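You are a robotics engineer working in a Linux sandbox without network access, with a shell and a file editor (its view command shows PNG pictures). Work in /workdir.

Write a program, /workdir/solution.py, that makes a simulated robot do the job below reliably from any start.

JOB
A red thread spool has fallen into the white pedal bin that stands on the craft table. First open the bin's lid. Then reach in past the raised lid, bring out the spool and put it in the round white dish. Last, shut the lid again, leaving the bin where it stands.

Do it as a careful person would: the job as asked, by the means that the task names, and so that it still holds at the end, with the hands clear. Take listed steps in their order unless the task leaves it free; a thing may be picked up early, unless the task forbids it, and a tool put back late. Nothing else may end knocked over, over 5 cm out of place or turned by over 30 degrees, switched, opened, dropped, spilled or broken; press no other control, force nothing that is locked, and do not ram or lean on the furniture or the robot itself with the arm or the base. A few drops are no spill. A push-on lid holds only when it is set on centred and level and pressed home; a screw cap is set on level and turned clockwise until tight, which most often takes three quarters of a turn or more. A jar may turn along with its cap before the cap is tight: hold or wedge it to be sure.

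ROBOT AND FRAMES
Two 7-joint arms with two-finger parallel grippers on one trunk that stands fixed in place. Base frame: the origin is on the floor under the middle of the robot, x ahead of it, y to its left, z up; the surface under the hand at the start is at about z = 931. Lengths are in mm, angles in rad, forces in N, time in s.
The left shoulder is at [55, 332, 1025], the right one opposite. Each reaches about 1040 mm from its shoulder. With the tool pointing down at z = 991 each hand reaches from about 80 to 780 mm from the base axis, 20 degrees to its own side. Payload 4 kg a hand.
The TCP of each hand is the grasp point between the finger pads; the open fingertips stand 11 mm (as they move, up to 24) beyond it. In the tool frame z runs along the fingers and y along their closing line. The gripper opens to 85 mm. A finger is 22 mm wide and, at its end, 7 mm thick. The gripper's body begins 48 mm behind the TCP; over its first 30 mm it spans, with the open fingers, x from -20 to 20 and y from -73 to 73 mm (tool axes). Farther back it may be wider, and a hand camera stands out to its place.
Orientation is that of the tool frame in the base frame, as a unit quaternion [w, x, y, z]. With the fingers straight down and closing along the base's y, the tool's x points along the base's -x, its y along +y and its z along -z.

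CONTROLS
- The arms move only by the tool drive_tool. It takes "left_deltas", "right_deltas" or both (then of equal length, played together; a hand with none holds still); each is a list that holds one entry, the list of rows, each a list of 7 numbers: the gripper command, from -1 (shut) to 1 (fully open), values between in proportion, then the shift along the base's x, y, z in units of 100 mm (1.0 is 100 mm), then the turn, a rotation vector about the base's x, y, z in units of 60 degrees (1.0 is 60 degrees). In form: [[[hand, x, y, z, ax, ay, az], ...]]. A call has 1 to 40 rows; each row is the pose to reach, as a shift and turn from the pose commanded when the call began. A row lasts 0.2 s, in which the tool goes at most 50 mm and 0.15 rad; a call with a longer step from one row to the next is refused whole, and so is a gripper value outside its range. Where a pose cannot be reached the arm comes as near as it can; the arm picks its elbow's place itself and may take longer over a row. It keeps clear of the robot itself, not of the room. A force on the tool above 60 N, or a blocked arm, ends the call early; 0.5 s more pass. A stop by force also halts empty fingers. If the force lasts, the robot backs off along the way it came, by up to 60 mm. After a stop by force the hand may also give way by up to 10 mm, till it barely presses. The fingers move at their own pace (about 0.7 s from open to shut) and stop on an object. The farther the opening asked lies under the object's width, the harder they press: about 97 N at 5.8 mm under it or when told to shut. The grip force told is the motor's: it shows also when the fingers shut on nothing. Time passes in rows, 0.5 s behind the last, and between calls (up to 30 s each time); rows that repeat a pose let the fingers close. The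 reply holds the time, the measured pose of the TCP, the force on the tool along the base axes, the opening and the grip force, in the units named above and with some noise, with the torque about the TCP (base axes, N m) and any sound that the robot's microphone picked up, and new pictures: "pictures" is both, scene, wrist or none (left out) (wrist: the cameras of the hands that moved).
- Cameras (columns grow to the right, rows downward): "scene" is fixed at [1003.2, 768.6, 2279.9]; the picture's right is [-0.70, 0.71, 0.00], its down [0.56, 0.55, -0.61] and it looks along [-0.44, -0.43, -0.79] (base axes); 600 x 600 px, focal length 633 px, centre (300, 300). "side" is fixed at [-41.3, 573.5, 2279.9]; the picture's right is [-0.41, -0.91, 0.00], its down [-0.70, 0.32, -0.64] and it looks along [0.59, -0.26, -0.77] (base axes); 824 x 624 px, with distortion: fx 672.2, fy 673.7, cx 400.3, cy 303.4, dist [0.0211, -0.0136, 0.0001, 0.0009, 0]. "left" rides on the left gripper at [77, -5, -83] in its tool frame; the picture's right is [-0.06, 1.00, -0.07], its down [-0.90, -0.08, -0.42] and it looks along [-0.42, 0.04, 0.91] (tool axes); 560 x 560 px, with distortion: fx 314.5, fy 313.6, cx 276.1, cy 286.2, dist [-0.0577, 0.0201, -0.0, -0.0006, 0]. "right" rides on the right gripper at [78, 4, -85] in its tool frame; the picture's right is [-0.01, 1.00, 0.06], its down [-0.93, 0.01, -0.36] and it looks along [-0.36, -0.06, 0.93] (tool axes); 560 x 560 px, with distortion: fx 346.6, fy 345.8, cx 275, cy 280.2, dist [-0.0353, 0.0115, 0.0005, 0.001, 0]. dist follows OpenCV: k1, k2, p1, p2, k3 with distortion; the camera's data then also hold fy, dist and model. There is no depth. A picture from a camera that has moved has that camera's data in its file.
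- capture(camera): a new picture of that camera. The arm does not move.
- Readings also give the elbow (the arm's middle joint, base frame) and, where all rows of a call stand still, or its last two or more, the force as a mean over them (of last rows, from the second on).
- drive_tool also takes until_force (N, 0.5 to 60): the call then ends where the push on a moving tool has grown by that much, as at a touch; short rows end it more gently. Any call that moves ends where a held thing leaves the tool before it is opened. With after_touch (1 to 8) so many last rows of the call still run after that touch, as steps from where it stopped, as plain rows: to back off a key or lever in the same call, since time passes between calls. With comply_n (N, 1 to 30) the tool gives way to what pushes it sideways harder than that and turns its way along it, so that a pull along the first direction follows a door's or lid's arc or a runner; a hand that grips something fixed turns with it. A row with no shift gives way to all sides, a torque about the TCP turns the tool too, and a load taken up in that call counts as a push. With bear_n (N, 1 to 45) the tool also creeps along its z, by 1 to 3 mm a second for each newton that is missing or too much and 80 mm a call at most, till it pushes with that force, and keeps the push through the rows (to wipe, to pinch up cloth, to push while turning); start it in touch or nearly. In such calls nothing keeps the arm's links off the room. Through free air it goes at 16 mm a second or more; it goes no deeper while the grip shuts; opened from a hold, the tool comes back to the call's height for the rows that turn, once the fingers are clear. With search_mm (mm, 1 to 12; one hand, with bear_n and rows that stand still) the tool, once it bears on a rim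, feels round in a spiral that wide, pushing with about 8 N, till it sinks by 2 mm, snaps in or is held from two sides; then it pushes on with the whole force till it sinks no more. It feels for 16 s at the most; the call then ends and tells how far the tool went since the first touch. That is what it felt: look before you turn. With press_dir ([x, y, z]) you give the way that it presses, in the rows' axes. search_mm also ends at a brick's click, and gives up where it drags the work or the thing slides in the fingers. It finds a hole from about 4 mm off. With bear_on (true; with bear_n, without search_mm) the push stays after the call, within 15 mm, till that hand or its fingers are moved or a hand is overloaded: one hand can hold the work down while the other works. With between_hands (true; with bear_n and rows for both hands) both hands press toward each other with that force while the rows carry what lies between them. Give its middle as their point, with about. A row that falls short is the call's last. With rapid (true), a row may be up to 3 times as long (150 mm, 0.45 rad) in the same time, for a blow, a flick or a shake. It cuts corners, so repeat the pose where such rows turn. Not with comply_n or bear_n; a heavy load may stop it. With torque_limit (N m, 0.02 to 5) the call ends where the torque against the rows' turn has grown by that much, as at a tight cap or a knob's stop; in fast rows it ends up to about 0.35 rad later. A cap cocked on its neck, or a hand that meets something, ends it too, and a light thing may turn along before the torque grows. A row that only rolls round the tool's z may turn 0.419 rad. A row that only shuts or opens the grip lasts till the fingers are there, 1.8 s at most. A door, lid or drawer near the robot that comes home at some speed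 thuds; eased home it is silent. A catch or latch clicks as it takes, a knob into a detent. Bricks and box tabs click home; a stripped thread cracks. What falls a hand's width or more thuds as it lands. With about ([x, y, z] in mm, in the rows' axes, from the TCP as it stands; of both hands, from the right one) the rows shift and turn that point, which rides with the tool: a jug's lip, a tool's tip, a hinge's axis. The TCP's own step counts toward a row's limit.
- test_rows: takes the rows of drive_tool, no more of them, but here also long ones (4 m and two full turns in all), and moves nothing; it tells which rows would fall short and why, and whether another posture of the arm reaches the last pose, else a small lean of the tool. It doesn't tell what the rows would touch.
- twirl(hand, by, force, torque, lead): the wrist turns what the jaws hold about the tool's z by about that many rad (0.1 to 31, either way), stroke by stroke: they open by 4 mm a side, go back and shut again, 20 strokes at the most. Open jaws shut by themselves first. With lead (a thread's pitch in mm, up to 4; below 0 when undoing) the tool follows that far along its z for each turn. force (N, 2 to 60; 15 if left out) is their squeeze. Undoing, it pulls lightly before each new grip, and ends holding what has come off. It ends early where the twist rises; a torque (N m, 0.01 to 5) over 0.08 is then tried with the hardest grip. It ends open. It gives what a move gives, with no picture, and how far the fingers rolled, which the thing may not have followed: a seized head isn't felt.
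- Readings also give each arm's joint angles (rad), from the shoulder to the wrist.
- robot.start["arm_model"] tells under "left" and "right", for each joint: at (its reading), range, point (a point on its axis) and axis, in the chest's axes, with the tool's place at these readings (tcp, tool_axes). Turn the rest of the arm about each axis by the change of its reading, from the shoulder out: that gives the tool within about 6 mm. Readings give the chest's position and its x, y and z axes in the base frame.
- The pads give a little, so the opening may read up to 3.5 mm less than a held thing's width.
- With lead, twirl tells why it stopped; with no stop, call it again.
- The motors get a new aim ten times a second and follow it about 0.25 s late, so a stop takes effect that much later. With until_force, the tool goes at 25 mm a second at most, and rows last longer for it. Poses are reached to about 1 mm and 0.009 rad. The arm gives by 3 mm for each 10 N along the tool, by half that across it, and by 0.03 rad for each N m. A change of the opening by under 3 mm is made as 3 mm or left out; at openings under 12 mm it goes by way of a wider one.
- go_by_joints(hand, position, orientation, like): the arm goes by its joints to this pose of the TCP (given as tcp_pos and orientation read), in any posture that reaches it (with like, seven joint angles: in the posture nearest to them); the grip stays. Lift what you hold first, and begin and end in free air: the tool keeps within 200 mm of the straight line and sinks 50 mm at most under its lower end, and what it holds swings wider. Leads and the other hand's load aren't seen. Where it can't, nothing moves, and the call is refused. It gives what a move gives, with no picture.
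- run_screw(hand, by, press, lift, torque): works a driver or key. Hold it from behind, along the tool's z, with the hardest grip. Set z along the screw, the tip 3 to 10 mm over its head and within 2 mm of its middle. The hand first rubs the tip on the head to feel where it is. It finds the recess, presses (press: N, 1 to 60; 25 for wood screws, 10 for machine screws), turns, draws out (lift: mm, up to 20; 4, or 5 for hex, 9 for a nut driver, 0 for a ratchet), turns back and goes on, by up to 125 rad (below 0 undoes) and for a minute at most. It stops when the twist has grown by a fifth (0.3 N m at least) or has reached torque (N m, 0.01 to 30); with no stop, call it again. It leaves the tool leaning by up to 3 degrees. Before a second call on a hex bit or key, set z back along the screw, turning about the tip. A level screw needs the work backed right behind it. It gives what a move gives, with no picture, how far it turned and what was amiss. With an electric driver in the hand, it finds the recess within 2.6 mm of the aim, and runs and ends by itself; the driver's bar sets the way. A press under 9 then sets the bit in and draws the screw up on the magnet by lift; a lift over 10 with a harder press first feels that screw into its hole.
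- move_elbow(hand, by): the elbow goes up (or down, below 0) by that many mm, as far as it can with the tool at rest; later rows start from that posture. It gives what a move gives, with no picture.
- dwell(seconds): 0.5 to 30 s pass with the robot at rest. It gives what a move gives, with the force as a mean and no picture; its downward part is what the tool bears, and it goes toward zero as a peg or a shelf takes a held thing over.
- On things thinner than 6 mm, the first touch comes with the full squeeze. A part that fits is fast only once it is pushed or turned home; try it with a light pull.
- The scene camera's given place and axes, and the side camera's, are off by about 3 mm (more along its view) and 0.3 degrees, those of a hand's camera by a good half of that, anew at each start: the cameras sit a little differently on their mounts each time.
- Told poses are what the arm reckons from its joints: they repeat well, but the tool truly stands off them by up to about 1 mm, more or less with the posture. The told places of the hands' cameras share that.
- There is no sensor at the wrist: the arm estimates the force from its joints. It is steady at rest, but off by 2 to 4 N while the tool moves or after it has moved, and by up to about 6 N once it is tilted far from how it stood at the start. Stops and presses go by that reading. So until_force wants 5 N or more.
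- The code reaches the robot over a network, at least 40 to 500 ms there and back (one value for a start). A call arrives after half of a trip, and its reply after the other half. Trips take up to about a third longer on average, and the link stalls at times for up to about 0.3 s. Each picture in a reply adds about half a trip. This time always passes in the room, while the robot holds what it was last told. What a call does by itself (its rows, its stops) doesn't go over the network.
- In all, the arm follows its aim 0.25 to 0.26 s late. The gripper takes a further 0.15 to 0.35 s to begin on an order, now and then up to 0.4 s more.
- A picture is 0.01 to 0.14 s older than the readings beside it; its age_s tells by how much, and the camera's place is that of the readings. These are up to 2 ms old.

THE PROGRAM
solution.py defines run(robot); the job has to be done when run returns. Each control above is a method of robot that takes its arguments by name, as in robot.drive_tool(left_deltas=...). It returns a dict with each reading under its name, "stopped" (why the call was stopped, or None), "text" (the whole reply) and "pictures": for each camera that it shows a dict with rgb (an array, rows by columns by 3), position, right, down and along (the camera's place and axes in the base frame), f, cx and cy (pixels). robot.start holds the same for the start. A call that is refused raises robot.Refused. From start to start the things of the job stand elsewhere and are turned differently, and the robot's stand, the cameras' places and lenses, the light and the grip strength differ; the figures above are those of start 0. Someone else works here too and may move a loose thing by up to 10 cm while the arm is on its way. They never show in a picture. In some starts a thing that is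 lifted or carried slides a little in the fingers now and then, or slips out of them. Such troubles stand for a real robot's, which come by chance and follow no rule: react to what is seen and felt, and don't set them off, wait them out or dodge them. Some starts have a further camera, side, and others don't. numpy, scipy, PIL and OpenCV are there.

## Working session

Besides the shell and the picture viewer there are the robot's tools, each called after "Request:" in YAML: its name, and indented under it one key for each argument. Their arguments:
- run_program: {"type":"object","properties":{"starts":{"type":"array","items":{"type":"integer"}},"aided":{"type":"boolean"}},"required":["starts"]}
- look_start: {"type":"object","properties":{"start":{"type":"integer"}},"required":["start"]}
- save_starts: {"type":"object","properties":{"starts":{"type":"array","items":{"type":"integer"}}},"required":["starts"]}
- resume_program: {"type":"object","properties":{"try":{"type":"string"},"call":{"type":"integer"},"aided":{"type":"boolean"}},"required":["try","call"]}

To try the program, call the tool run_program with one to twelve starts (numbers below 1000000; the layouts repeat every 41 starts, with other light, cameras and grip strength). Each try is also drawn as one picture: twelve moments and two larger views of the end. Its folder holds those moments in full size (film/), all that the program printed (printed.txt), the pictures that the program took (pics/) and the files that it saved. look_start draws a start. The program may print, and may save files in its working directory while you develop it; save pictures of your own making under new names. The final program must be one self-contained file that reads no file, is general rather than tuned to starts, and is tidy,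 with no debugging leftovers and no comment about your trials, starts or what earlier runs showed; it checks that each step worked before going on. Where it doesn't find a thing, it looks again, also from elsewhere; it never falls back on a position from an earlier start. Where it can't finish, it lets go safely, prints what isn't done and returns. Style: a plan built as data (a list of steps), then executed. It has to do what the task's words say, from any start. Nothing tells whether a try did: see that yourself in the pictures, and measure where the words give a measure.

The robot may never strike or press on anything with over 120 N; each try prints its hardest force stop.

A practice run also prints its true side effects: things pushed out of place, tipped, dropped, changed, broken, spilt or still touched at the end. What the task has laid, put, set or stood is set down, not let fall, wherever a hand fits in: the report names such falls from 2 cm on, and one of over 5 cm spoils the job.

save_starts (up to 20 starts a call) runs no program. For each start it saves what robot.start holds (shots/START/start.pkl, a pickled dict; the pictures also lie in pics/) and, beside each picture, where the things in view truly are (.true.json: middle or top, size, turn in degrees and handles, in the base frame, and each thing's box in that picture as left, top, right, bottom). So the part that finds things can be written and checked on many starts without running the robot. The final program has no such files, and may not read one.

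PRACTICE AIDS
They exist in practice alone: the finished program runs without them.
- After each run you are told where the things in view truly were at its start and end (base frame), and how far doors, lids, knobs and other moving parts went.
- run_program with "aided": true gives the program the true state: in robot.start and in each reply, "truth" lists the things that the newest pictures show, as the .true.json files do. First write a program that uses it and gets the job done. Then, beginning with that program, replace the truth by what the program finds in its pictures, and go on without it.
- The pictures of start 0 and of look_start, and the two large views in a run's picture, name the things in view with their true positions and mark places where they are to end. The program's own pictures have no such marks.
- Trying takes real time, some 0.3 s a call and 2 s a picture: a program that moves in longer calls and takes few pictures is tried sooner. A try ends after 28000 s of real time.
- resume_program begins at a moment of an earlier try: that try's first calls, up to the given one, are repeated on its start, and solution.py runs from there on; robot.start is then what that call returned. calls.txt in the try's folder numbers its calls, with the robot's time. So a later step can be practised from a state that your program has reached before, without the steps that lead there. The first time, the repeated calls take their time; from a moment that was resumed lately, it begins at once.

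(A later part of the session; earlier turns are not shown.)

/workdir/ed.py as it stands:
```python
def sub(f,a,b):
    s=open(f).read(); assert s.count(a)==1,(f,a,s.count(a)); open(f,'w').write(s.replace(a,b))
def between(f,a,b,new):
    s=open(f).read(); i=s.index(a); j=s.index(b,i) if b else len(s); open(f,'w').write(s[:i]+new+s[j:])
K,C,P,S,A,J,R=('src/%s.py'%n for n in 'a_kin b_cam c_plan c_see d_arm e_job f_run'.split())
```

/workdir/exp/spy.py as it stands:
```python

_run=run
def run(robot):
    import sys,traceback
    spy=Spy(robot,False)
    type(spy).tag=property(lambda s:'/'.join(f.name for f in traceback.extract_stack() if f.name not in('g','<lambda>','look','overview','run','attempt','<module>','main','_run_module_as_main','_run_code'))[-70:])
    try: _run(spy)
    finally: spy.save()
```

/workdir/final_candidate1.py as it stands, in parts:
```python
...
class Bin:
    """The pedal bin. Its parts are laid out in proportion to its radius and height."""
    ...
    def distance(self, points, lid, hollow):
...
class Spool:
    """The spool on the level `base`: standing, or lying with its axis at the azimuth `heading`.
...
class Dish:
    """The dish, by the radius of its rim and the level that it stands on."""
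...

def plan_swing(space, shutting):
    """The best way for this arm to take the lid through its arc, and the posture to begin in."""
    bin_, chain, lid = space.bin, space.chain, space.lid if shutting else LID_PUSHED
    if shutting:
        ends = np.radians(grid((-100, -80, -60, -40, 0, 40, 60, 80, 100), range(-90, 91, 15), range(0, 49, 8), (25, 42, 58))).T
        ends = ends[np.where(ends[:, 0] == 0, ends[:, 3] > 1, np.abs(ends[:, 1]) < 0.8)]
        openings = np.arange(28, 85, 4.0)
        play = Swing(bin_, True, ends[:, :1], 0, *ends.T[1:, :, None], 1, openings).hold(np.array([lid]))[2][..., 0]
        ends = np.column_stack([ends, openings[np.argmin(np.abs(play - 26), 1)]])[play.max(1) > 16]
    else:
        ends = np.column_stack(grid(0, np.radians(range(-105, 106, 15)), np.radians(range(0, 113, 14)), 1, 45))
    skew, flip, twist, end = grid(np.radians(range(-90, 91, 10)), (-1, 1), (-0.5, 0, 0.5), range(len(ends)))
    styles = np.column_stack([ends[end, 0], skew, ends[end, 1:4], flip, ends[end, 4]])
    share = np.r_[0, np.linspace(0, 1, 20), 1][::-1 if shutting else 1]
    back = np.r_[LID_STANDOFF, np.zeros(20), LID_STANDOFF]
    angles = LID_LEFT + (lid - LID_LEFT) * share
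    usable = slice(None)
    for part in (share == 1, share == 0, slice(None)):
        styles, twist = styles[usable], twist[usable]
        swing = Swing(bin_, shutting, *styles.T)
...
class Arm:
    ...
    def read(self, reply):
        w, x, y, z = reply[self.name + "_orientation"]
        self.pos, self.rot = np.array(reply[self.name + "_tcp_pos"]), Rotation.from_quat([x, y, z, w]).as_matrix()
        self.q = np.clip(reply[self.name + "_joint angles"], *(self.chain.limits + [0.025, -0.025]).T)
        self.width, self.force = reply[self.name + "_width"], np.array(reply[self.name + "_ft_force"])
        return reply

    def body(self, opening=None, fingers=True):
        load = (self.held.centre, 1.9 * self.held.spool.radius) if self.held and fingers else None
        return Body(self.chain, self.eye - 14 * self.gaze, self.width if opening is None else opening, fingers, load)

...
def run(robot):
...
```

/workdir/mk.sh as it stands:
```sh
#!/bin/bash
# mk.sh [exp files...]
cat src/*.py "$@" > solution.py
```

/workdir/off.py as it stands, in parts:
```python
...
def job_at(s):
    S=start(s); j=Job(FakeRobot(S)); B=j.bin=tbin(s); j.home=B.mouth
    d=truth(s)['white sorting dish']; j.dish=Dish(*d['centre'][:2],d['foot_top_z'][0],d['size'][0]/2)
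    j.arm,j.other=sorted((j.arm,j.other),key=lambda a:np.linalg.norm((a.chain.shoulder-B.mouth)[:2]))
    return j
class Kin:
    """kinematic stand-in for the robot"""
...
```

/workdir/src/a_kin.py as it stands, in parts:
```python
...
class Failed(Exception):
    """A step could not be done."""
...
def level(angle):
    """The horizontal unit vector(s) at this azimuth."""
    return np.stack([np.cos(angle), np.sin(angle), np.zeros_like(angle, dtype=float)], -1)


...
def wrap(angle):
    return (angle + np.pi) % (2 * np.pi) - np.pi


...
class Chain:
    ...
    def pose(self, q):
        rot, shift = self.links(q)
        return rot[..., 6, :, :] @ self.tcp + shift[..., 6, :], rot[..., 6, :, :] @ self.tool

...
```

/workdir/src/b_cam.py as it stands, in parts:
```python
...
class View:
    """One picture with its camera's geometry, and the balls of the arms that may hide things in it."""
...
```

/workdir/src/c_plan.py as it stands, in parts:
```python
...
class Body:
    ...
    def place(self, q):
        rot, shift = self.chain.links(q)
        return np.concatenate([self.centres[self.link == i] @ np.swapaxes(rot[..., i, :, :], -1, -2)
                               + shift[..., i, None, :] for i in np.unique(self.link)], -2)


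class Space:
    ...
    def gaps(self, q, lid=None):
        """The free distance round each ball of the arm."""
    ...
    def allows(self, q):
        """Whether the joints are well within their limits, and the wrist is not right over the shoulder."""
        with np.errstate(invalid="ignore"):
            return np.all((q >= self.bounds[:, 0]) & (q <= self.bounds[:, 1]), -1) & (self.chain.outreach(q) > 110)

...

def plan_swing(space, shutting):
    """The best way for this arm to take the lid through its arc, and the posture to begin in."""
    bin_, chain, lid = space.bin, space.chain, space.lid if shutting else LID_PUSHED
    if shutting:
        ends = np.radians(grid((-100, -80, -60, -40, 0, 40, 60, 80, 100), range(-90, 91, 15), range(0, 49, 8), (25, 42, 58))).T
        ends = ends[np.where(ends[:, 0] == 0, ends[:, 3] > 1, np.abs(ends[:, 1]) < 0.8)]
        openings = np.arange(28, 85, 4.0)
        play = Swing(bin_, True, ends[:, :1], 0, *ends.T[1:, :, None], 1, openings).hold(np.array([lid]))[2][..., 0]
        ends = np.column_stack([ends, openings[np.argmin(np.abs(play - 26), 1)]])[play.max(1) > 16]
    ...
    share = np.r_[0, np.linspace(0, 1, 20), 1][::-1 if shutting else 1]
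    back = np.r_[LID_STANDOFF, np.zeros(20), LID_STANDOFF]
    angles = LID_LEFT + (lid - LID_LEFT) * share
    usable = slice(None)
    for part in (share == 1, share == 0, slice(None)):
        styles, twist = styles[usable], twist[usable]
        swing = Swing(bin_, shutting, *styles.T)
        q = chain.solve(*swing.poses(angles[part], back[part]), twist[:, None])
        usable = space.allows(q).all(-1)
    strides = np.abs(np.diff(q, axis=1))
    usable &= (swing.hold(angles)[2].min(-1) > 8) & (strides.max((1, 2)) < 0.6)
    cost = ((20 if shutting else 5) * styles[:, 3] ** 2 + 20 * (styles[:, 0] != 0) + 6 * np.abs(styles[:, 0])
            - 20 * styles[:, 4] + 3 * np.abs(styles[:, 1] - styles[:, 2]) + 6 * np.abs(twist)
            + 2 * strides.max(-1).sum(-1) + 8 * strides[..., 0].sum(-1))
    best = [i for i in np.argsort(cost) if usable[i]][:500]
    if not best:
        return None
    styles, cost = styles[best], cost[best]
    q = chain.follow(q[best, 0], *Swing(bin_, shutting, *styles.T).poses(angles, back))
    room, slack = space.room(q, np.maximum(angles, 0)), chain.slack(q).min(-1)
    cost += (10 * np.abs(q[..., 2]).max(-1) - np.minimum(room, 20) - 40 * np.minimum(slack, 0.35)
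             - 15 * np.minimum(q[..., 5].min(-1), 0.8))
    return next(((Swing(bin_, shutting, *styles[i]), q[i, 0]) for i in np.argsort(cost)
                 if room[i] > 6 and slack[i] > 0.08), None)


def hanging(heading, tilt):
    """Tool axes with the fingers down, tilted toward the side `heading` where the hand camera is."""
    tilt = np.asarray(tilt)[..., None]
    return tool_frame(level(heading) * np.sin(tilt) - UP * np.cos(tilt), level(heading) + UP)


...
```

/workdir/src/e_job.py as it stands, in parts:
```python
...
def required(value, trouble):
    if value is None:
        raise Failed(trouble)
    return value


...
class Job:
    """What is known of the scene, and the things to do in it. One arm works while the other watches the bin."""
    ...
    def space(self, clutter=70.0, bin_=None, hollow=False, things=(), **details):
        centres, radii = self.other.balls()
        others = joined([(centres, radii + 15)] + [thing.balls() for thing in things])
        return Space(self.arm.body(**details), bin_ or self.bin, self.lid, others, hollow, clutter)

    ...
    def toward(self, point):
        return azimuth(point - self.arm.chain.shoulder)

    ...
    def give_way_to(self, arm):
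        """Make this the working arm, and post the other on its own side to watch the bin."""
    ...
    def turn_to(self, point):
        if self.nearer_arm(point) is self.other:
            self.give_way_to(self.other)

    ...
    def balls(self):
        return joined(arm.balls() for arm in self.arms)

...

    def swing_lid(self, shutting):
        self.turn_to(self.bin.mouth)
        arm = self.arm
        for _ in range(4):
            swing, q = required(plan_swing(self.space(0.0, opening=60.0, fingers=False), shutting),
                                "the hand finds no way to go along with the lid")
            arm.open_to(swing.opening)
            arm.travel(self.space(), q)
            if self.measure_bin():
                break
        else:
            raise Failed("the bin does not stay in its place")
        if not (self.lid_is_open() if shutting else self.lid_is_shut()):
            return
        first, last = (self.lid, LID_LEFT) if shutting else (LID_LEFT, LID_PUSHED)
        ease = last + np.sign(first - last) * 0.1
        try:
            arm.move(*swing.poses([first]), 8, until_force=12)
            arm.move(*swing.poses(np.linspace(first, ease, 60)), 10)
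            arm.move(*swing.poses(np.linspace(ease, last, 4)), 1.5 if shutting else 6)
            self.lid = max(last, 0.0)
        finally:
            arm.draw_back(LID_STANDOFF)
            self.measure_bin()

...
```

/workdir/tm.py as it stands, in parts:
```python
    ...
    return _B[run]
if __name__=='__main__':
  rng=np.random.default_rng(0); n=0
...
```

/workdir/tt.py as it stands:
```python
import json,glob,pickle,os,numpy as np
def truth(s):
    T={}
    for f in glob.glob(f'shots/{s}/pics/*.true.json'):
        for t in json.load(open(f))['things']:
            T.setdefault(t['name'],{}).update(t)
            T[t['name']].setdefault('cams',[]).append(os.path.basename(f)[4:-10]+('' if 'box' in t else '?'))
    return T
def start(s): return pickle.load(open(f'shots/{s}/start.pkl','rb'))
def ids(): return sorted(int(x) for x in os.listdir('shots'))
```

```bash
cd /workdir && cat > ts2.py <<'E'
# which constraint kills plan_swing
import sys
from off import *
import inspect
src=open('src/c_plan.py').read(); f=src[src.index('def plan_swing('):src.index('def hanging(')]
f=f.replace("        usable = space.allows(q).all(-1)\n","        usable = space.allows(q).all(-1); print('  allowed',usable.sum(),end='')\n")
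f=f.replace("    if not best:","    print('  smooth',usable.sum(),end='')\n    if not best:")
f=f.replace("    return next(((Swing","    global DBG; DBG=(q,room,slack,angles,styles); print('  room ok',(room>6).sum(),'slack ok',(slack>.08).sum(),'both',((room>6)&(slack>.08)).sum(),'max room',room.max().round(1),end='')\n    return next(((Swing")
exec(f)
def posted(s):
    j=job_at(s); j.robot=Kin(start(s))
    for a in j.arms: a.robot=j.robot
    j.give_way_to(j.arm); return j
if __name__=='__main__':
  for s in map(int,sys.argv[1:]):
    j=posted(s); print(s,j.bin.params,'tab rel',np.degrees(wrap(j.bin.facing-j.toward(j.bin.mouth)-np.pi)).round())
    for k in range(2):
        for shut in (False,True):
            j.lid=1.64*shut; print(j.arm.name,'shut' if shut else 'open',end=''); DBG=None
            sp=j.space(0.0,opening=60.0,fingers=False); r=plan_swing(sp,shut); print(' ->',r is not None)
            if r is None and DBG:
                q,room,slack,angles,st=DBG; i=room.argmax(); g=sp.gaps(q[i],np.maximum(angles,0)); a,b=np.unravel_index(g.argmin(),g.shape)
                print('    worst at step',a,'link',sp.body.link[b],sp.body.place(q[i,a])[b],sp.body.radii[b],'q',q[i,a],'slack',slack[i].round(2))
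        j.give_way_to(j.other)
E
python3 ts2.py 33 34
```

```text
33 [ 341.    702.    132.    928.   1309.     -2.04] tab rel 10.0
left open  allowed 5757  allowed 101  allowed 0  smooth 0 -> False
left shut  allowed 28272  allowed 626  allowed 78  smooth 72  room ok 15 slack ok 71 both 15 max room 17.5 -> True
right open  allowed 0  allowed 0  allowed 0  smooth 0 -> False
right shut  allowed 0  allowed 0  allowed 0  smooth 0 -> False
34 [ 547.2    17.49  122.42  785.5  1075.     -2.26] tab rel 83.0
left open  allowed 5434  allowed 1544  allowed 1008  smooth 994  room ok 0 slack ok 500 both 0 max room -0.0 -> False
    worst at step 0 link 4 [  77.96  -74.69 1069.49] 38 q [ 1.19  0.75 -0.5   1.92  1.75  1.88  2.17] slack 0.16
left shut  allowed 37962  allowed 10038  allowed 5185  smooth 5045  room ok 5 slack ok 491 both 4 max room 17.1 -> True
right open  allowed 7486  allowed 2616  allowed 728  smooth 692  room ok 346 slack ok 499 both 346 max room 52.7 -> True
right shut  allowed 46284  allowed 16182  allowed 5837  smooth 4764  room ok 78 slack ok 451 both 70 max room 25.2 -> True
```

```bash
cd /workdir && cat > /tmp/w33.py <<'E'
import sys; sys.path.insert(0,'/workdir')
import ts2
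from ts2 import *
j=posted(33); j.lid=0
for name,reps in [('twist',[("(-0.5, 0, 0.5)","(-1.3,-0.9,0.9,1.3)")]),('skew',[("range(-90, 91, 10)","[-130,-120,-110,-100,100,110,120,130]")]),('both',[("(-0.5, 0, 0.5)","(-1.3,-0.9,0.9,1.3)"),("range(-90, 91, 10)","range(-120,121,10)")])]:
    g=ts2.f
    for a,b in reps: g=g.replace(a,b)
    exec(g); t=time.time(); print(name,end=''); r=plan_swing(j.space(0.0,opening=60.0,fingers=False),False); print(' ',round(time.time()-t,1))
    if r: print('   ',np.ravel(r[0].style),r[1])
E
python3 /tmp/w33.py
```

```text
twist  allowed 5263  allowed 260  allowed 47  smooth 39  room ok 23 slack ok 39 both 23 max room 37.6  0.2
    [ 0.   -1.05 -1.57  1.22  1.   -1.   45.  ] [ 1.    0.57  1.33  1.62  0.99  1.77 -0.21]
skew  allowed 2424  allowed 0  allowed 0  smooth 0  0.0
both  allowed 6925  allowed 312  allowed 57  smooth 49  room ok 23 slack ok 49 both 23 max room 37.6  0.3
    [ 0.   -1.05 -1.57  1.22  1.   -1.   45.  ] [ 1.    0.57  1.33  1.62  0.99  1.77 -0.21]
```

```bash
cd /workdir && python3 - <<'E'
from ed import *
sub(P,'''def plan_swing(space, shutting):
    """The best way for this arm to take the lid through its arc, and the posture to begin in."""''','''def plan_swing(space, shutting, twists):
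    """The best way to take the lid through its arc, and the posture to begin in, with one of these elbow twists; or None."""''')
sub(P,"(-1, 1), (-0.5, 0, 0.5), range(len(ends)))","(-1, 1), twists, range(len(ends)))")
sub(J,'''    def swing_lid(self, shutting):
        self.turn_to(self.bin.mouth)
        arm = self.arm
        for _ in range(4):
            swing, q = required(plan_swing(self.space(0.0, opening=60.0, fingers=False), shutting),
                                "the hand finds no way to go along with the lid")
''','''    def way_with_lid(self, shutting):
        """An arm that can go along with the lid, its way and its first posture: if possible the nearer, elbow on top."""
        self.turn_to(self.bin.mouth)
        for twists in ((-0.5, 0, 0.5), (-1.3, -0.9, 0.9, 1.3)):
            for _ in self.arms:
                way = plan_swing(self.space(0.0, opening=60.0, fingers=False), shutting, twists)
                if way:
                    return self.arm, *way
                self.give_way_to(self.other)
        raise Failed("neither hand finds a way to go along with the lid")

    def swing_lid(self, shutting):
        for _ in range(4):
            arm, swing, q = self.way_with_lid(shutting)
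''')
E
cat > stress.py <<'E'
# whole-job kinematic dry run with perfect perception on (perturbed) layouts: stress.py seed0 n [spread]
import sys,io
from off import *
def trial(seed,spread):
    s=seed%41; rng=np.random.default_rng(seed); j=job_at(s); B=j.bin; D=j.dish
    d=spread*rng.uniform(-1,1,8)
    k=1+0.04*d[3]; foot=min(B.foot+25*d[2],1015); B=Bin(B.mouth[0]+45*d[0],B.mouth[1]+70*d[1],B.radius*k,foot,foot+B.height*(k+0.02*d[7]),B.facing+0.35*d[4])
    D=Dish(D.foot[0]+45*d[0]+15*d[5],D.foot[1]+70*d[1]+15*d[6],foot+1,D.radius)
    j.robot=Kin(start(s)); j.bin=j.home=j.dish=None
    for a in j.arms: a.robot=j.robot
    c,r=j.balls()
    if (B.distance(c,0,False)-r).min()<10: return None
    g=globals(); j.look=lambda arm=None:View(start(s)['pictures']['scene']); j.overview=j.look
    g['guess_bin']=g['survey_bin']=lambda *a:(B,1); g['find_offset']=lambda *a:np.zeros(3); g['find_dish']=g['track_dish']=lambda *a:D
    j.measure_bin=lambda:True; Job.measure_bin=lambda self:True; g['track_floor']=lambda v,b:b; g['shows_spool_in']=lambda *a:True
    off=level(rng.uniform(0,6.3))*rng.choice([0,70])*(spread>0)
    g['find_spool_in_bin']=lambda v,b:Spool(*(b.mouth+off)[:2],b.floor,0.108*b.radius); g['likeliest_spool']=lambda v,sp,l:sp[0]
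    J0=g['Job']; g['Job']=type('J',(),{'__new__':lambda c,r:j,'measure_bin':J0.measure_bin}); out=io.StringIO()
    try:
        with contextlib.redirect_stdout(out): run(j.robot)
    finally: g['Job']=J0
    return B,off,out.getvalue().strip().split('\n')
if __name__=='__main__':
    a,n=int(sys.argv[1]),int(sys.argv[2]); spread=float(sys.argv[3]); tot=bad=0
    for seed in range(a,a+n):
        r=trial(seed,spread)
        if r is None: continue
        B,off,L=r; tot+=1; L=[l for l in L if 'drawing' not in l]; bad+='Not' in L[-1]
        if len(L)>1 or 'Not' in L[-1]: print(seed,seed%41,B.params.round(1),'off' if off.any() else '','FAIL' if 'Not' in L[-1] else 'ok',sorted(set(L[:-1])),flush=True)
    print('total',tot,'bad',bad)
E
(python3 stress.py 0 21 0 > /tmp/s1.txt 2>&1 & python3 stress.py 21 20 0 > /tmp/s2.txt 2>&1; wait); cat /tmp/s1.txt /tmp/s2.txt
```

```text
Traceback (most recent call last):
  File "/workdir/stress.py", line 26, in <module>
    r=trial(seed,spread)
  File "/workdir/stress.py", line 20, in trial
    with contextlib.redirect_stdout(out): run(j.robot)
                                          ~~~^^^^^^^^^
  File "src/f_run.py", line 34, in run
    attempt(job, step.name, step.action)
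    ~~~~~~~^^^^^^^^^^^^^^^^^^^^^^^^^^^^^
  File "src/f_run.py", line 25, in attempt
    action(job)
    ~~~~~~^^^^^
  File "src/e_job.py", line 108, in find_bin
    for view in self.search():
                ~~~~~~~~~~~^^
  File "src/e_job.py", line 97, in search
    yield self.overview()
          ~~~~~~~~~~~~~^^
  File "src/e_job.py", line 75, in overview
    view = View(self.robot.capture(camera="scene")["pictures"]["scene"], self.balls())
                ^^^^^^^^^^^^^^^^^^
AttributeError: 'Kin' object has no attribute 'capture'
Traceback (most recent call last):
  File "/workdir/stress.py", line 26, in <module>
    r=trial(seed,spread)
  File "/workdir/stress.py", line 20, in trial
    with contextlib.redirect_stdout(out): run(j.robot)
                                          ~~~^^^^^^^^^
  File "src/f_run.py", line 34, in run
    attempt(job, step.name, step.action)
    ~~~~~~~^^^^^^^^^^^^^^^^^^^^^^^^^^^^^
  File "src/f_run.py", line 25, in attempt
    action(job)
    ~~~~~~^^^^^
  File "src/e_job.py", line 108, in find_bin
    for view in self.search():
                ~~~~~~~~~~~^^
  File "src/e_job.py", line 97, in search
    yield self.overview()
          ~~~~~~~~~~~~~^^
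  File "src/e_job.py", line 75, in overview
    view = View(self.robot.capture(camera="scene")["pictures"]["scene"], self.balls())
                ^^^^^^^^^^^^^^^^^^
AttributeError: 'Kin' object has no attribute 'capture'
```

```bash
cd /workdir && sed -i 's/g=globals();/g=run.__globals__;/' stress.py && (timeout 560 python3 stress.py 0 21 0 > /tmp/s1.txt 2>&1 & timeout 560 python3 stress.py 21 20 0 > /tmp/s2.txt 2>&1; wait); tail -n 12 /tmp/s1.txt /tmp/s2.txt | cut -c1-260
```

```text
==> /tmp/s1.txt <==
total 21 bad 0

==> /tmp/s2.txt <==
total 20 bad 0
```

```bash
cd /workdir && (timeout 570 python3 stress.py 41 82 1 > /tmp/s1.txt 2>&1 & timeout 570 python3 stress.py 123 82 1 > /tmp/s2.txt 2>&1; wait); tail -n 22 /tmp/s1.txt /tmp/s2.txt | cut -c1-260
```

```text
==> /tmp/s1.txt <==
62 21 [ 526.8  545.7  126.3  985.  1371.3   -1.7]  FAIL ['bring out the spool: the spool lies too deep for the arm']

==> /tmp/s2.txt <==
149 26 [ 494.4  529.6  126.9  993.1 1376.4   -2.2] off FAIL ['bring out the spool: the spool lies too deep for the arm']
156 33 [ 308.5  632.6  127.5  907.9 1279.4   -2.2] off FAIL ['open the lid: neither hand finds a way to go along with the lid']
162 39 [ 468.5  543.7  145.1  973.2 1340.2   -2.5] off FAIL ['open the lid: neither hand finds a way to go along with the lid']
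183 19 [ 674.6  338.4  117.9  959.4 1290.9   -2.2]  FAIL ['put the spool in the dish: the place for the spool is out of reach']
```

```bash
cd /workdir && cat > /tmp/w2.py <<'E'
import sys; sys.path.insert(0,'/workdir')
import ts2
from ts2 import *
for s,p in ((33,[308.5,632.6,127.5,907.9,1279.4,-2.2]),(39,[468.5,543.7,145.1,973.2,1340.2,-2.5])):
    j=job_at(s); j.bin=Bin(*p); j.robot=Kin(start(s))
    for a in j.arms: a.robot=j.robot
    j.give_way_to(j.arm)
    for tw in ((-0.5,0,0.5),(-1.3,-0.9,0.9,1.3),(-1.7,-1.5,-1.1,1.1,1.5,1.7),(-2.1,-1.9,1.9,2.1)):
        print(s,tw,end=''); r=ts2.plan_swing(j.space(0.0,opening=60.0,fingers=False),False,tw); print()
        if r: print('   ',np.ravel(r[0].style),r[1])
E
python3 /tmp/w2.py
```

```text
33 (-0.5, 0, 0.5)  allowed 5871  allowed 0  allowed 0  smooth 0
33 (-1.3, -0.9, 0.9, 1.3)  allowed 3078  allowed 100  allowed 0  smooth 0
33 (-1.7, -1.5, -1.1, 1.1, 1.5, 1.7)  allowed 3610  allowed 222  allowed 51  smooth 51  room ok 7 slack ok 51 both 7 max room 27.6
    [ 0.   -1.22 -1.31  0.98  1.   -1.   45.  ] [ 1.26  0.85  1.74  1.78  0.75  1.58 -0.05]
33 (-2.1, -1.9, 1.9, 2.1)  allowed 2356  allowed 377  allowed 147  smooth 147  room ok 32 slack ok 147 both 32 max room 31.4
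    [ 0.    1.4   1.57  0.73  1.   -1.   45.  ] [-2.75  1.25 -2.06  1.73 -0.33  1.32  2.77]
39 (-0.5, 0, 0.5)  allowed 3629  allowed 0  allowed 0  smooth 0
39 (-1.3, -0.9, 0.9, 1.3)  allowed 3952  allowed 156  allowed 6  smooth 3  room ok 2 slack ok 3 both 2 max room 23.6
    [ 0.   -1.22 -1.31  1.47  1.   -1.   45.  ] [ 1.31  0.62  1.32  1.44  0.98  1.89 -0.07]
39 (-1.7, -1.5, -1.1, 1.1, 1.5, 1.7)  allowed 5187  allowed 277  allowed 19  smooth 14  room ok 1 slack ok 14 both 1 max room 9.8
    [ 0.   -1.57 -1.31  1.47  1.    1.   45.  ] [ 0.94  0.99  1.72  1.11  0.6   1.88 -2.8 ]
39 (-2.1, -1.9, 1.9, 2.1)  allowed 3952  allowed 732  allowed 64  smooth 27  room ok 9 slack ok 27 both 9 max room 27.4
    [ 0.   -1.22 -1.31  1.47  1.   -1.   45.  ] [1.31 1.02 1.93 1.44 0.53 1.52 0.34]
```

```bash
cd /workdir && python3 - <<'E'
from ed import *
sub(J,"(-1.3, -0.9, 0.9, 1.3)):","(-1.3, -0.9, 0.9, 1.3), (-1.8, -1.5, 1.5, 1.8)):")
E
(python3 stress.py 156 1 1 & python3 stress.py 162 1 1; wait) | cut -c1-250; ./mk.sh exp/common.py exp/spy.py && python3 -c "import solution"
```

```text
162 39 [ 468.5  543.7  145.1  973.2 1340.2   -2.5] off FAIL ['open the lid: neither hand finds a way to go along with the lid']
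total 1 bad 1
total 1 bad 0
```

Request:
run_program:
  starts: [74,75,115,116]

```text
start 74: the program ran to its end; ended at 221 s after 89 calls; force stops 0; side effects: none; picture: runs/040_start74/film.png
truly, at the start (base frame, mm): pedal bin lid middle [341.0, 701.0, 1329.0], turned to -0.0 degrees (shut 0.0, open 94.0); white sorting dish middle [780.0, 432.0, 948.0], turned -168.0 degrees; pedal middle [270.0, 560.0, 971.0], turned to -0.0 degrees (shut 0.0, open 6.0); hello stamp middle [550.0, -221.0, 941.0], turned -87.0 degrees; brown powdered gift tag middle [572.0, -280.0, 928.0], turned -82.0 degrees; grey powdered gift tag middle [583.0, -333.0, 928.0], turned -86.0 degrees; pedal bin middle [341.0, 702.0, 1119.0], turned -27.0 degrees; thanks stamp middle [612.0, -203.0, 941.0], turned -80.0 degrees; heat tool switch middle [696.0, -510.0, 975.0], turned to -12.0 degrees (shut -12.0, open 12.0); watercolour card middle [717.0, -291.0, 928.0], turned -84.0 degrees; black ink pad lid middle [711.0, -181.0, 945.0], turned -95.0 degrees; black ink pad middle [711.0, -181.0, 938.0], turned -95.0 degrees; embossing heat tool middle [716.0, -507.0, 953.0], turned -174.0 degrees
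truly, at the end (base frame, mm): pedal bin lid middle [341.0, 701.0, 1329.0], turned to -0.0 degrees (shut 0.0, open 94.0); thread spool middle [771.0, 431.0, 949.0], turned -172.0 degrees; white sorting dish middle [780.0, 432.0, 948.0], turned -168.0 degrees; pedal bin middle [342.0, 702.0, 1119.0], turned -27.0 degrees; pedal middle [270.0, 560.0, 971.0], turned to -0.0 degrees (shut 0.0, open 6.0)
truly, parts that move: pedal bin lid turns from 0 (shut) to 94 (open) degrees: -0 at the start, -0 to 94 on the way, -0 at the end; pedal turns from 0 (shut) to 6 (open) degrees: -0 at the start, -0 to -0 on the way, -0 at the end; heat tool switch turns from -12 (shut) to 12 (open) degrees: -12 at the start, -12 to -12 on the way, -12 at the end
put the spool in the dish: stopped (left hand): the held thing left the tool; the commanded pose is now the measured one
The job is done.

start 75: the program ran to its end; ended at 224 s after 81 calls; force stops 0; side effects: none; picture: runs/040_start75/film.png
truly, at the start (base frame, mm): pedal bin lid middle [547.0, 17.0, 1091.0], turned to -0.0 degrees (shut 0.0, open 94.0); white sorting dish middle [785.0, -164.0, 802.0], turned -105.0 degrees; pedal middle [454.0, -96.0, 818.0], turned to -0.0 degrees (shut 0.0, open 6.0); oblong card blank middle [621.0, 363.0, 785.0], turned -61.0 degrees
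truly, at the end (base frame, mm): pedal bin lid middle [545.0, 18.0, 1091.0], turned to -0.0 degrees (shut 0.0, open 94.0); thread spool middle [793.0, -167.0, 810.0], turned -89.0 degrees; white sorting dish middle [785.0, -164.0, 802.0], turned -105.0 degrees; pedal middle [452.0, -95.0, 818.0], turned to -0.0 degrees (shut 0.0, open 6.0); pedal bin middle [546.0, 18.0, 930.0], turned -40.0 degrees
truly, parts that move: pedal bin lid turns from 0 (shut) to 94 (open) degrees: -0 at the start, -0 to 92.6 on the way, -0 at the end; pedal turns from 0 (shut) to 6 (open) degrees: -0 at the start, -0 to -0 on the way, -0 at the end; embossing press crank turns from 0 (shut) to 360 (open) degrees: 0 at the start, 0 to 0 on the way, 0 at the end
The job is done.

start 115: the program ran to its end; ended at 182 s after 71 calls; force stops 0; side effects: none; picture: runs/040_start115/film.png
truly, at the start (base frame, mm): pedal bin lid middle [341.0, 701.0, 1329.0], turned to -0.0 degrees (shut 0.0, open 94.0); white sorting dish middle [780.0, 432.0, 948.0], turned -168.0 degrees; pedal middle [270.0, 560.0, 971.0], turned to -0.0 degrees (shut 0.0, open 6.0); hello stamp middle [550.0, -221.0, 941.0], turned -87.0 degrees; brown powdered gift tag middle [572.0, -280.0, 928.0], turned -82.0 degrees; grey powdered gift tag middle [583.0, -333.0, 928.0], turned -86.0 degrees; pedal bin middle [341.0, 702.0, 1119.0], turned -27.0 degrees; thanks stamp middle [612.0, -203.0, 941.0], turned -80.0 degrees; heat tool switch middle [696.0, -510.0, 975.0], turned to -12.0 degrees (shut -12.0, open 12.0); watercolour card middle [717.0, -291.0, 928.0], turned -84.0 degrees; black ink pad lid middle [711.0, -181.0, 945.0], turned -95.0 degrees; black ink pad middle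 [711.0, -181.0, 938.0], turned -95.0 degrees; embossing heat tool middle [716.0, -507.0, 953.0], turned -174.0 degrees
truly, at the end (base frame, mm): pedal bin lid middle [342.0, 701.0, 1329.0], turned to -0.0 degrees (shut 0.0, open 94.0); thread spool middle [798.0, 433.0, 957.0], turned -144.0 degrees; white sorting dish middle [781.0, 432.0, 948.0], turned -168.0 degrees; pedal bin middle [342.0, 702.0, 1119.0], turned -27.0 degrees; pedal middle [270.0, 561.0, 971.0], turned to -0.0 degrees (shut 0.0, open 6.0); hello stamp middle [550.0, -221.0, 941.0], turned -87.0 degrees
truly, parts that move: pedal bin lid turns from 0 (shut) to 94 (open) degrees: -0 at the start, -0 to 94 on the way, -0 at the end; pedal turns from 0 (shut) to 6 (open) degrees: -0 at the start, -0 to -0 on the way, -0 at the end; heat tool switch turns from -12 (shut) to 12 (open) degrees: -12 at the start, -12 to -12 on the way, -12 at the end
The job is done.

start 116: the program ran to its end; ended at 211 s after 78 calls; force stops 0; side effects: fine liner was pushed out of place; bin was pushed out of place; picture: runs/040_start116/film.png
truly, at the start (base frame, mm): pedal bin lid middle [547.0, 17.0, 1091.0], turned to -0.0 degrees (shut 0.0, open 94.0); white sorting dish middle [785.0, -164.0, 802.0], turned -105.0 degrees; pedal middle [454.0, -96.0, 818.0], turned to -0.0 degrees (shut 0.0, open 6.0); oblong card blank middle [621.0, 363.0, 785.0], turned -61.0 degrees
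truly, at the end (base frame, mm): pedal bin lid middle [656.0, 189.0, 1091.0], turned to -0.0 degrees (shut 0.0, open 94.0); thread spool middle [791.0, -169.0, 810.0], turned -89.0 degrees; white sorting dish middle [785.0, -164.0, 802.0], turned -105.0 degrees; pedal middle [522.0, 132.0, 818.0], turned to -0.0 degrees (shut 0.0, open 6.0)
truly, parts that move: pedal bin lid turns from 0 (shut) to 94 (open) degrees: -0 at the start, -0 to 91.9 on the way, -0 at the end; pedal turns from 0 (shut) to 6 (open) degrees: -0 at the start, -0 to -0 on the way, -0 at the end; embossing press crank turns from 0 (shut) to 360 (open) degrees: 0 at the start, 0 to 0 on the way, 0 at the end
leave the shut bin: the bin is not seen where it stood
The job is done.
```

```bash
cd /workdir; tail -n 26 runs/040_start116/log.txt | sed -E 's/ w [0-9.]+//' | cut -c1-200; echo; tail -n 12 runs/040_start75/log.txt | sed -E 's/ w [0-9.]+//' | cut -c1-200
```

```text
53 drive l 15 t 156.1 [ 780. -162.  838.] F [0.8, 1.3, 0.5] q [ 0.64  1.27  0.03  0.44  0.11  0.89 -0.27]  
54 drive l 1 t 157.3 [ 780. -162.  838.] F [0.7, 0.3, 2.2] q [ 0.64  1.28  0.03  0.43  0.1   0.9  -0.26]  
55 drive l 12 t 161.0 [ 767. -152.  911.] F [0.9, -0.2, -0.3] q [ 0.64  1.18  0.02  0.4   0.1   1.05 -0.24]  
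56 go_by l  t 165.0 [ 538. -205. 1120.] F [1.9, 1.6, 0.9] q [ 1.17  0.88  0.04  0.57  0.76  1.5  -1.31]  
57 capture left put_spool/check_dish/look_at
58 drive l 1 t 169.6 [ 538. -206. 1120.] F [1.6, 0.3, 0.1] q [ 1.17  0.88  0.05  0.57  0.77  1.49 -1.32]  
59 go_by l  t 175.9 [ 570.   84. 1389.] F [0.3, 0.6, 1.2] q [ 0.11  0.1  -0.06  1.12 -0.59  1.1   0.51]  
60 go_by l  t 177.4 [ 578.  146. 1393.] F [0.2, 2.1, 2.8] q [ 0.    0.04 -0.01  1.22 -0.71  1.06  0.76]  
61 go_by l  t 178.2 [ 581.  161. 1377.] F [1.1, -1.0, 1.2] q [-0.02  0.04  0.01  1.26 -0.73  1.06  0.8 ]  
62 capture scene shut_lid/swing_lid/measure_bin
63 capture right shut_lid/swing_lid/measure_bin
64 capture left shut_lid/swing_lid/measure_bin
65 drive l 7 t 181.7 [ 616.  134. 1352.] F [2.0, 1.6, 0.2] q [ 0.04  0.11 -0.03  1.25 -0.69  0.96  0.77]  
66 drive l 21 t 186.5 [ 495.  -14. 1288.] F [0.0, 0.5, 0.4] q [ 0.61  0.09 -0.51  1.53  1.06  1.01 -0.39]  
67 drive l 21 t 191.2 [ 436.  -89. 1110.] F [1.3, 2.0, 0.6] q [ 1.18  0.72 -0.38  1.69  1.65  1.77 -0.84]  
68 drive l 19 t 195.6 [ 435.  -91. 1083.] F [0.8, 1.6, -0.8] q [ 1.24  0.8  -0.28  1.72  1.67  1.79 -0.9 ]  
69 drive l 7 t 197.6 [ 385.  -99. 1081.] F [3.3, 2.6, -0.5] q [ 1.42  0.79 -0.17  1.71  1.54  1.78 -0.91]  
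70 capture scene shut_lid/swing_lid/measure_bin
71 capture right shut_lid/swing_lid/measure_bin
72 capture left shut_lid/swing_lid/measure_bin
73 go_by l  t 204.1 [ 239.  343. 1030.] F [1.0, -1.3, -0.8] q [ 0.35  0.31 -0.14  1.94  0.32  1.73  0.66]  
74 go_by l  t 210.4 [ 337.  251. 1177.] F [0.4, 1.5, 1.7] q [-0.96 -0.27  0.04  2.31 -1.1   1.64  2.58]  
75 capture left withdraw/look_at
76 capture scene withdraw/measure_bin
77 capture right withdraw/measure_bin
78 capture left withdraw/measure_bin

70 drive l 21 t 208.2 [ 439.  -90. 1110.] F [3.3, 0.3, 1.9] q [ 1.17  0.72 -0.39  1.68  1.66  1.77 -0.84]  
71 drive l 19 t 212.7 [ 438.  -92. 1082.] F [3.5, -0.1, 1.0] q [ 1.24  0.8  -0.28  1.7   1.67  1.78 -0.89]  
72 drive l 7 t 214.8 [ 389. -101. 1082.] F [4.4, -0.7, 0.4] q [ 1.42  0.8  -0.16  1.69  1.54  1.78 -0.9 ]  
73 capture scene shut_lid/swing_lid/measure_bin
74 capture right shut_lid/swing_lid/measure_bin
75 capture left shut_lid/swing_lid/measure_bin
76 go_by l  t 220.3 [ 375.  221. 1258.] F [4.3, -1.0, 1.2] q [ 1.29 -0.13 -0.15  2.25  1.4   1.69 -1.94]  
77 go_by l  t 223.2 [ 252.  112. 1173.] F [3.9, -0.1, 0.7] q [ 2.1  -0.26 -0.05  2.39  1.16  1.63 -2.65]  
78 capture left withdraw/look_at
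79 capture scene withdraw/measure_bin
80 capture right withdraw/measure_bin
81 capture left withdraw/measure_bin
```

View /workdir/runs/040_start116/film.png

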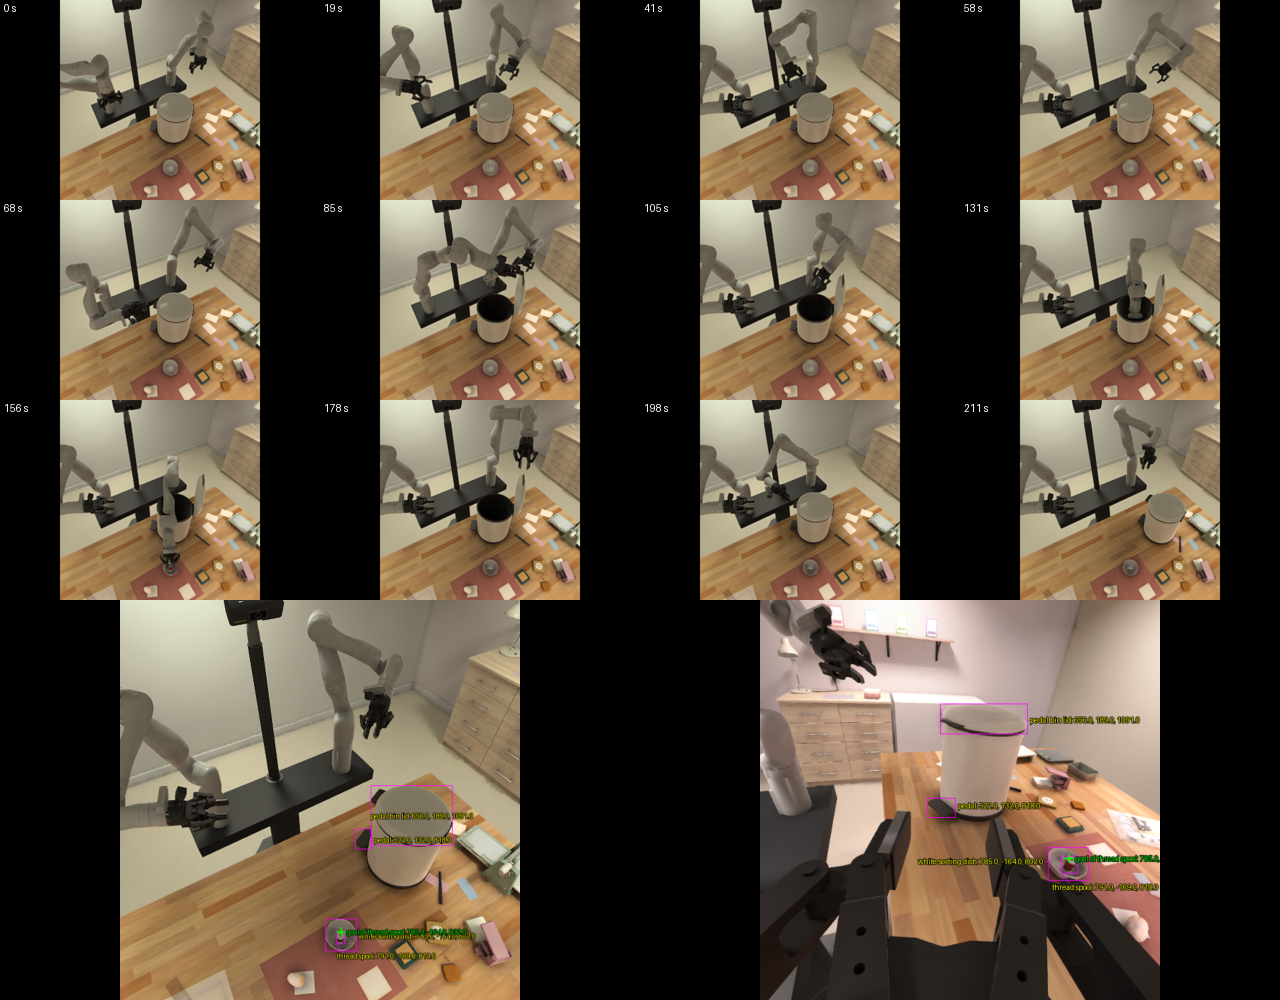

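```bash
cd /workdir && cat > /tmp/d116.py <<'E'
import sys; sys.path.insert(0,'/workdir')
from off import *
import re
j=job_at(34); B=j.bin; a=j.arms[0]; b=a.body(60)
Q=np.array([[1.42,0.79,-0.17,1.71,1.54,1.78,-0.91],[0.35,0.31,-0.14,1.94,0.32,1.73,0.66],[-0.96,-0.27,0.04,2.31,-1.1,1.64,2.58]])
for q0,q1 in zip(Q,Q[1:]):
    L=np.linspace(q0,q1,12); print((B.distance(b.place(L),0,False)-b.radii).min(-1).round()); print(a.chain.pose(L)[0].round().T)
    print('all',j.space().gaps(L).min(-1).round())
# duration vs largest joint change, over all logged go_by_joints
R=[]
for r in sorted(glob.glob('runs/0[234]*/log.txt')):
    q={}; t=None; prev=''
    for l in open(r):
        g=re.match(r'(\d+) (\S+) ([lr]) .*?t ([\d.]+) .* q \[(.*?)\]',l)
        if g:
            n=np.array(g[5].split(),float)
            if g[2]=='go_by' and prev=='go_by'+g[3]: R.append((np.abs(n-q[g[3]]).max(),float(g[4])-t,r[5:-8],g[1]))
            q[g[3]]=n; t=float(g[4])
        prev=g[2]+g[3] if g else ''
A=np.array([r[:2] for r in R]); c=np.polyfit(A[:,0],A[:,1],1); res=A[:,1]-np.polyval(c,A[:,0]); print(len(R),c,res.std())
for i in np.argsort(-res)[:10]: print(R[i],res[i].round(1))
E
python3 /tmp/d116.py; sed -n '70,76p' runs/040_start116/calls.txt | cut -c1-400; ls runs/040_start116/film
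```

```text
[ 40.   3. -16.  -6. -17.  -0.  16.  43.  75.  94. 110. 128.]
[[ 384.  415.  433.  439.  434.  419.  396.  368.  336.  302.  269.  238.]
 [ -99.  -33.   32.   96.  156.  209.  255.  292.  319.  336.  344.  344.]
 [1082. 1079. 1074. 1069. 1063. 1057. 1051. 1045. 1040. 1035. 1032. 1030.]]
all [-23.   7.  -6.   1. -17.  -0.  16.  43.  64.  67.  70.  54.]
[128. 154. 186. 202. 211. 217. 224. 227. 201. 179. 177. 197.]
[[ 238.  204.  179.  164.  160.  167.  185.  210.  242.  276.  309.  338.]
 [ 344.  338.  322.  299.  274.  249.  228.  214.  208.  213.  228.  254.]
 [1030. 1029. 1030. 1033. 1040. 1049. 1062. 1078. 1098. 1121. 1147. 1176.]]
all [54. 24.  3. -3.  7. 25. 40. 58. 78. 80. 77. 75.]
1039 [2.86 0.89] 0.19929037288782545
(np.float64(1.1600000000000001), 5.5, '034_start170', '64') 1.3
(np.float64(1.81), 7.100000000000023, '029_start66', '66') 1.0
(np.float64(0.07999999999999996), 2.1000000000000227, '029_start66', '43') 1.0
(np.float64(0.19999999999999996), 2.4000000000000057, '034_start180', '85') 0.9
(np.float64(0.16000000000000014), 2.1999999999999886, '024_start16', '64') 0.9
(np.float64(0.030000000000000027), 1.799999999999983, '033_start190', '51') 0.8
(np.float64(0.44999999999999996), 3.000000000000001, '033_start168', '3') 0.8
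(np.float64(0.3899999999999999), 2.8000000000000114, '034_start192', '124') 0.8
(np.float64(0.47), 3.0, '034_start192', '157') 0.8
(np.float64(0.020000000000000018), 1.700000000000017, '028_start55', '54') 0.8
70 197.6 s capture
71 197.7 s capture
72 197.8 s capture
73 204.1 s go_by_joints
74 210.4 s go_by_joints
75 210.5 s capture
76 210.6 s capture
00_0s.png
01_19s.png
02_41s.png
03_58s.png
04_68s.png
05_85s.png
06_105s.png
07_131s.png
08_156s.png
09_178s.png
10_198s.png
11_211s.png
```

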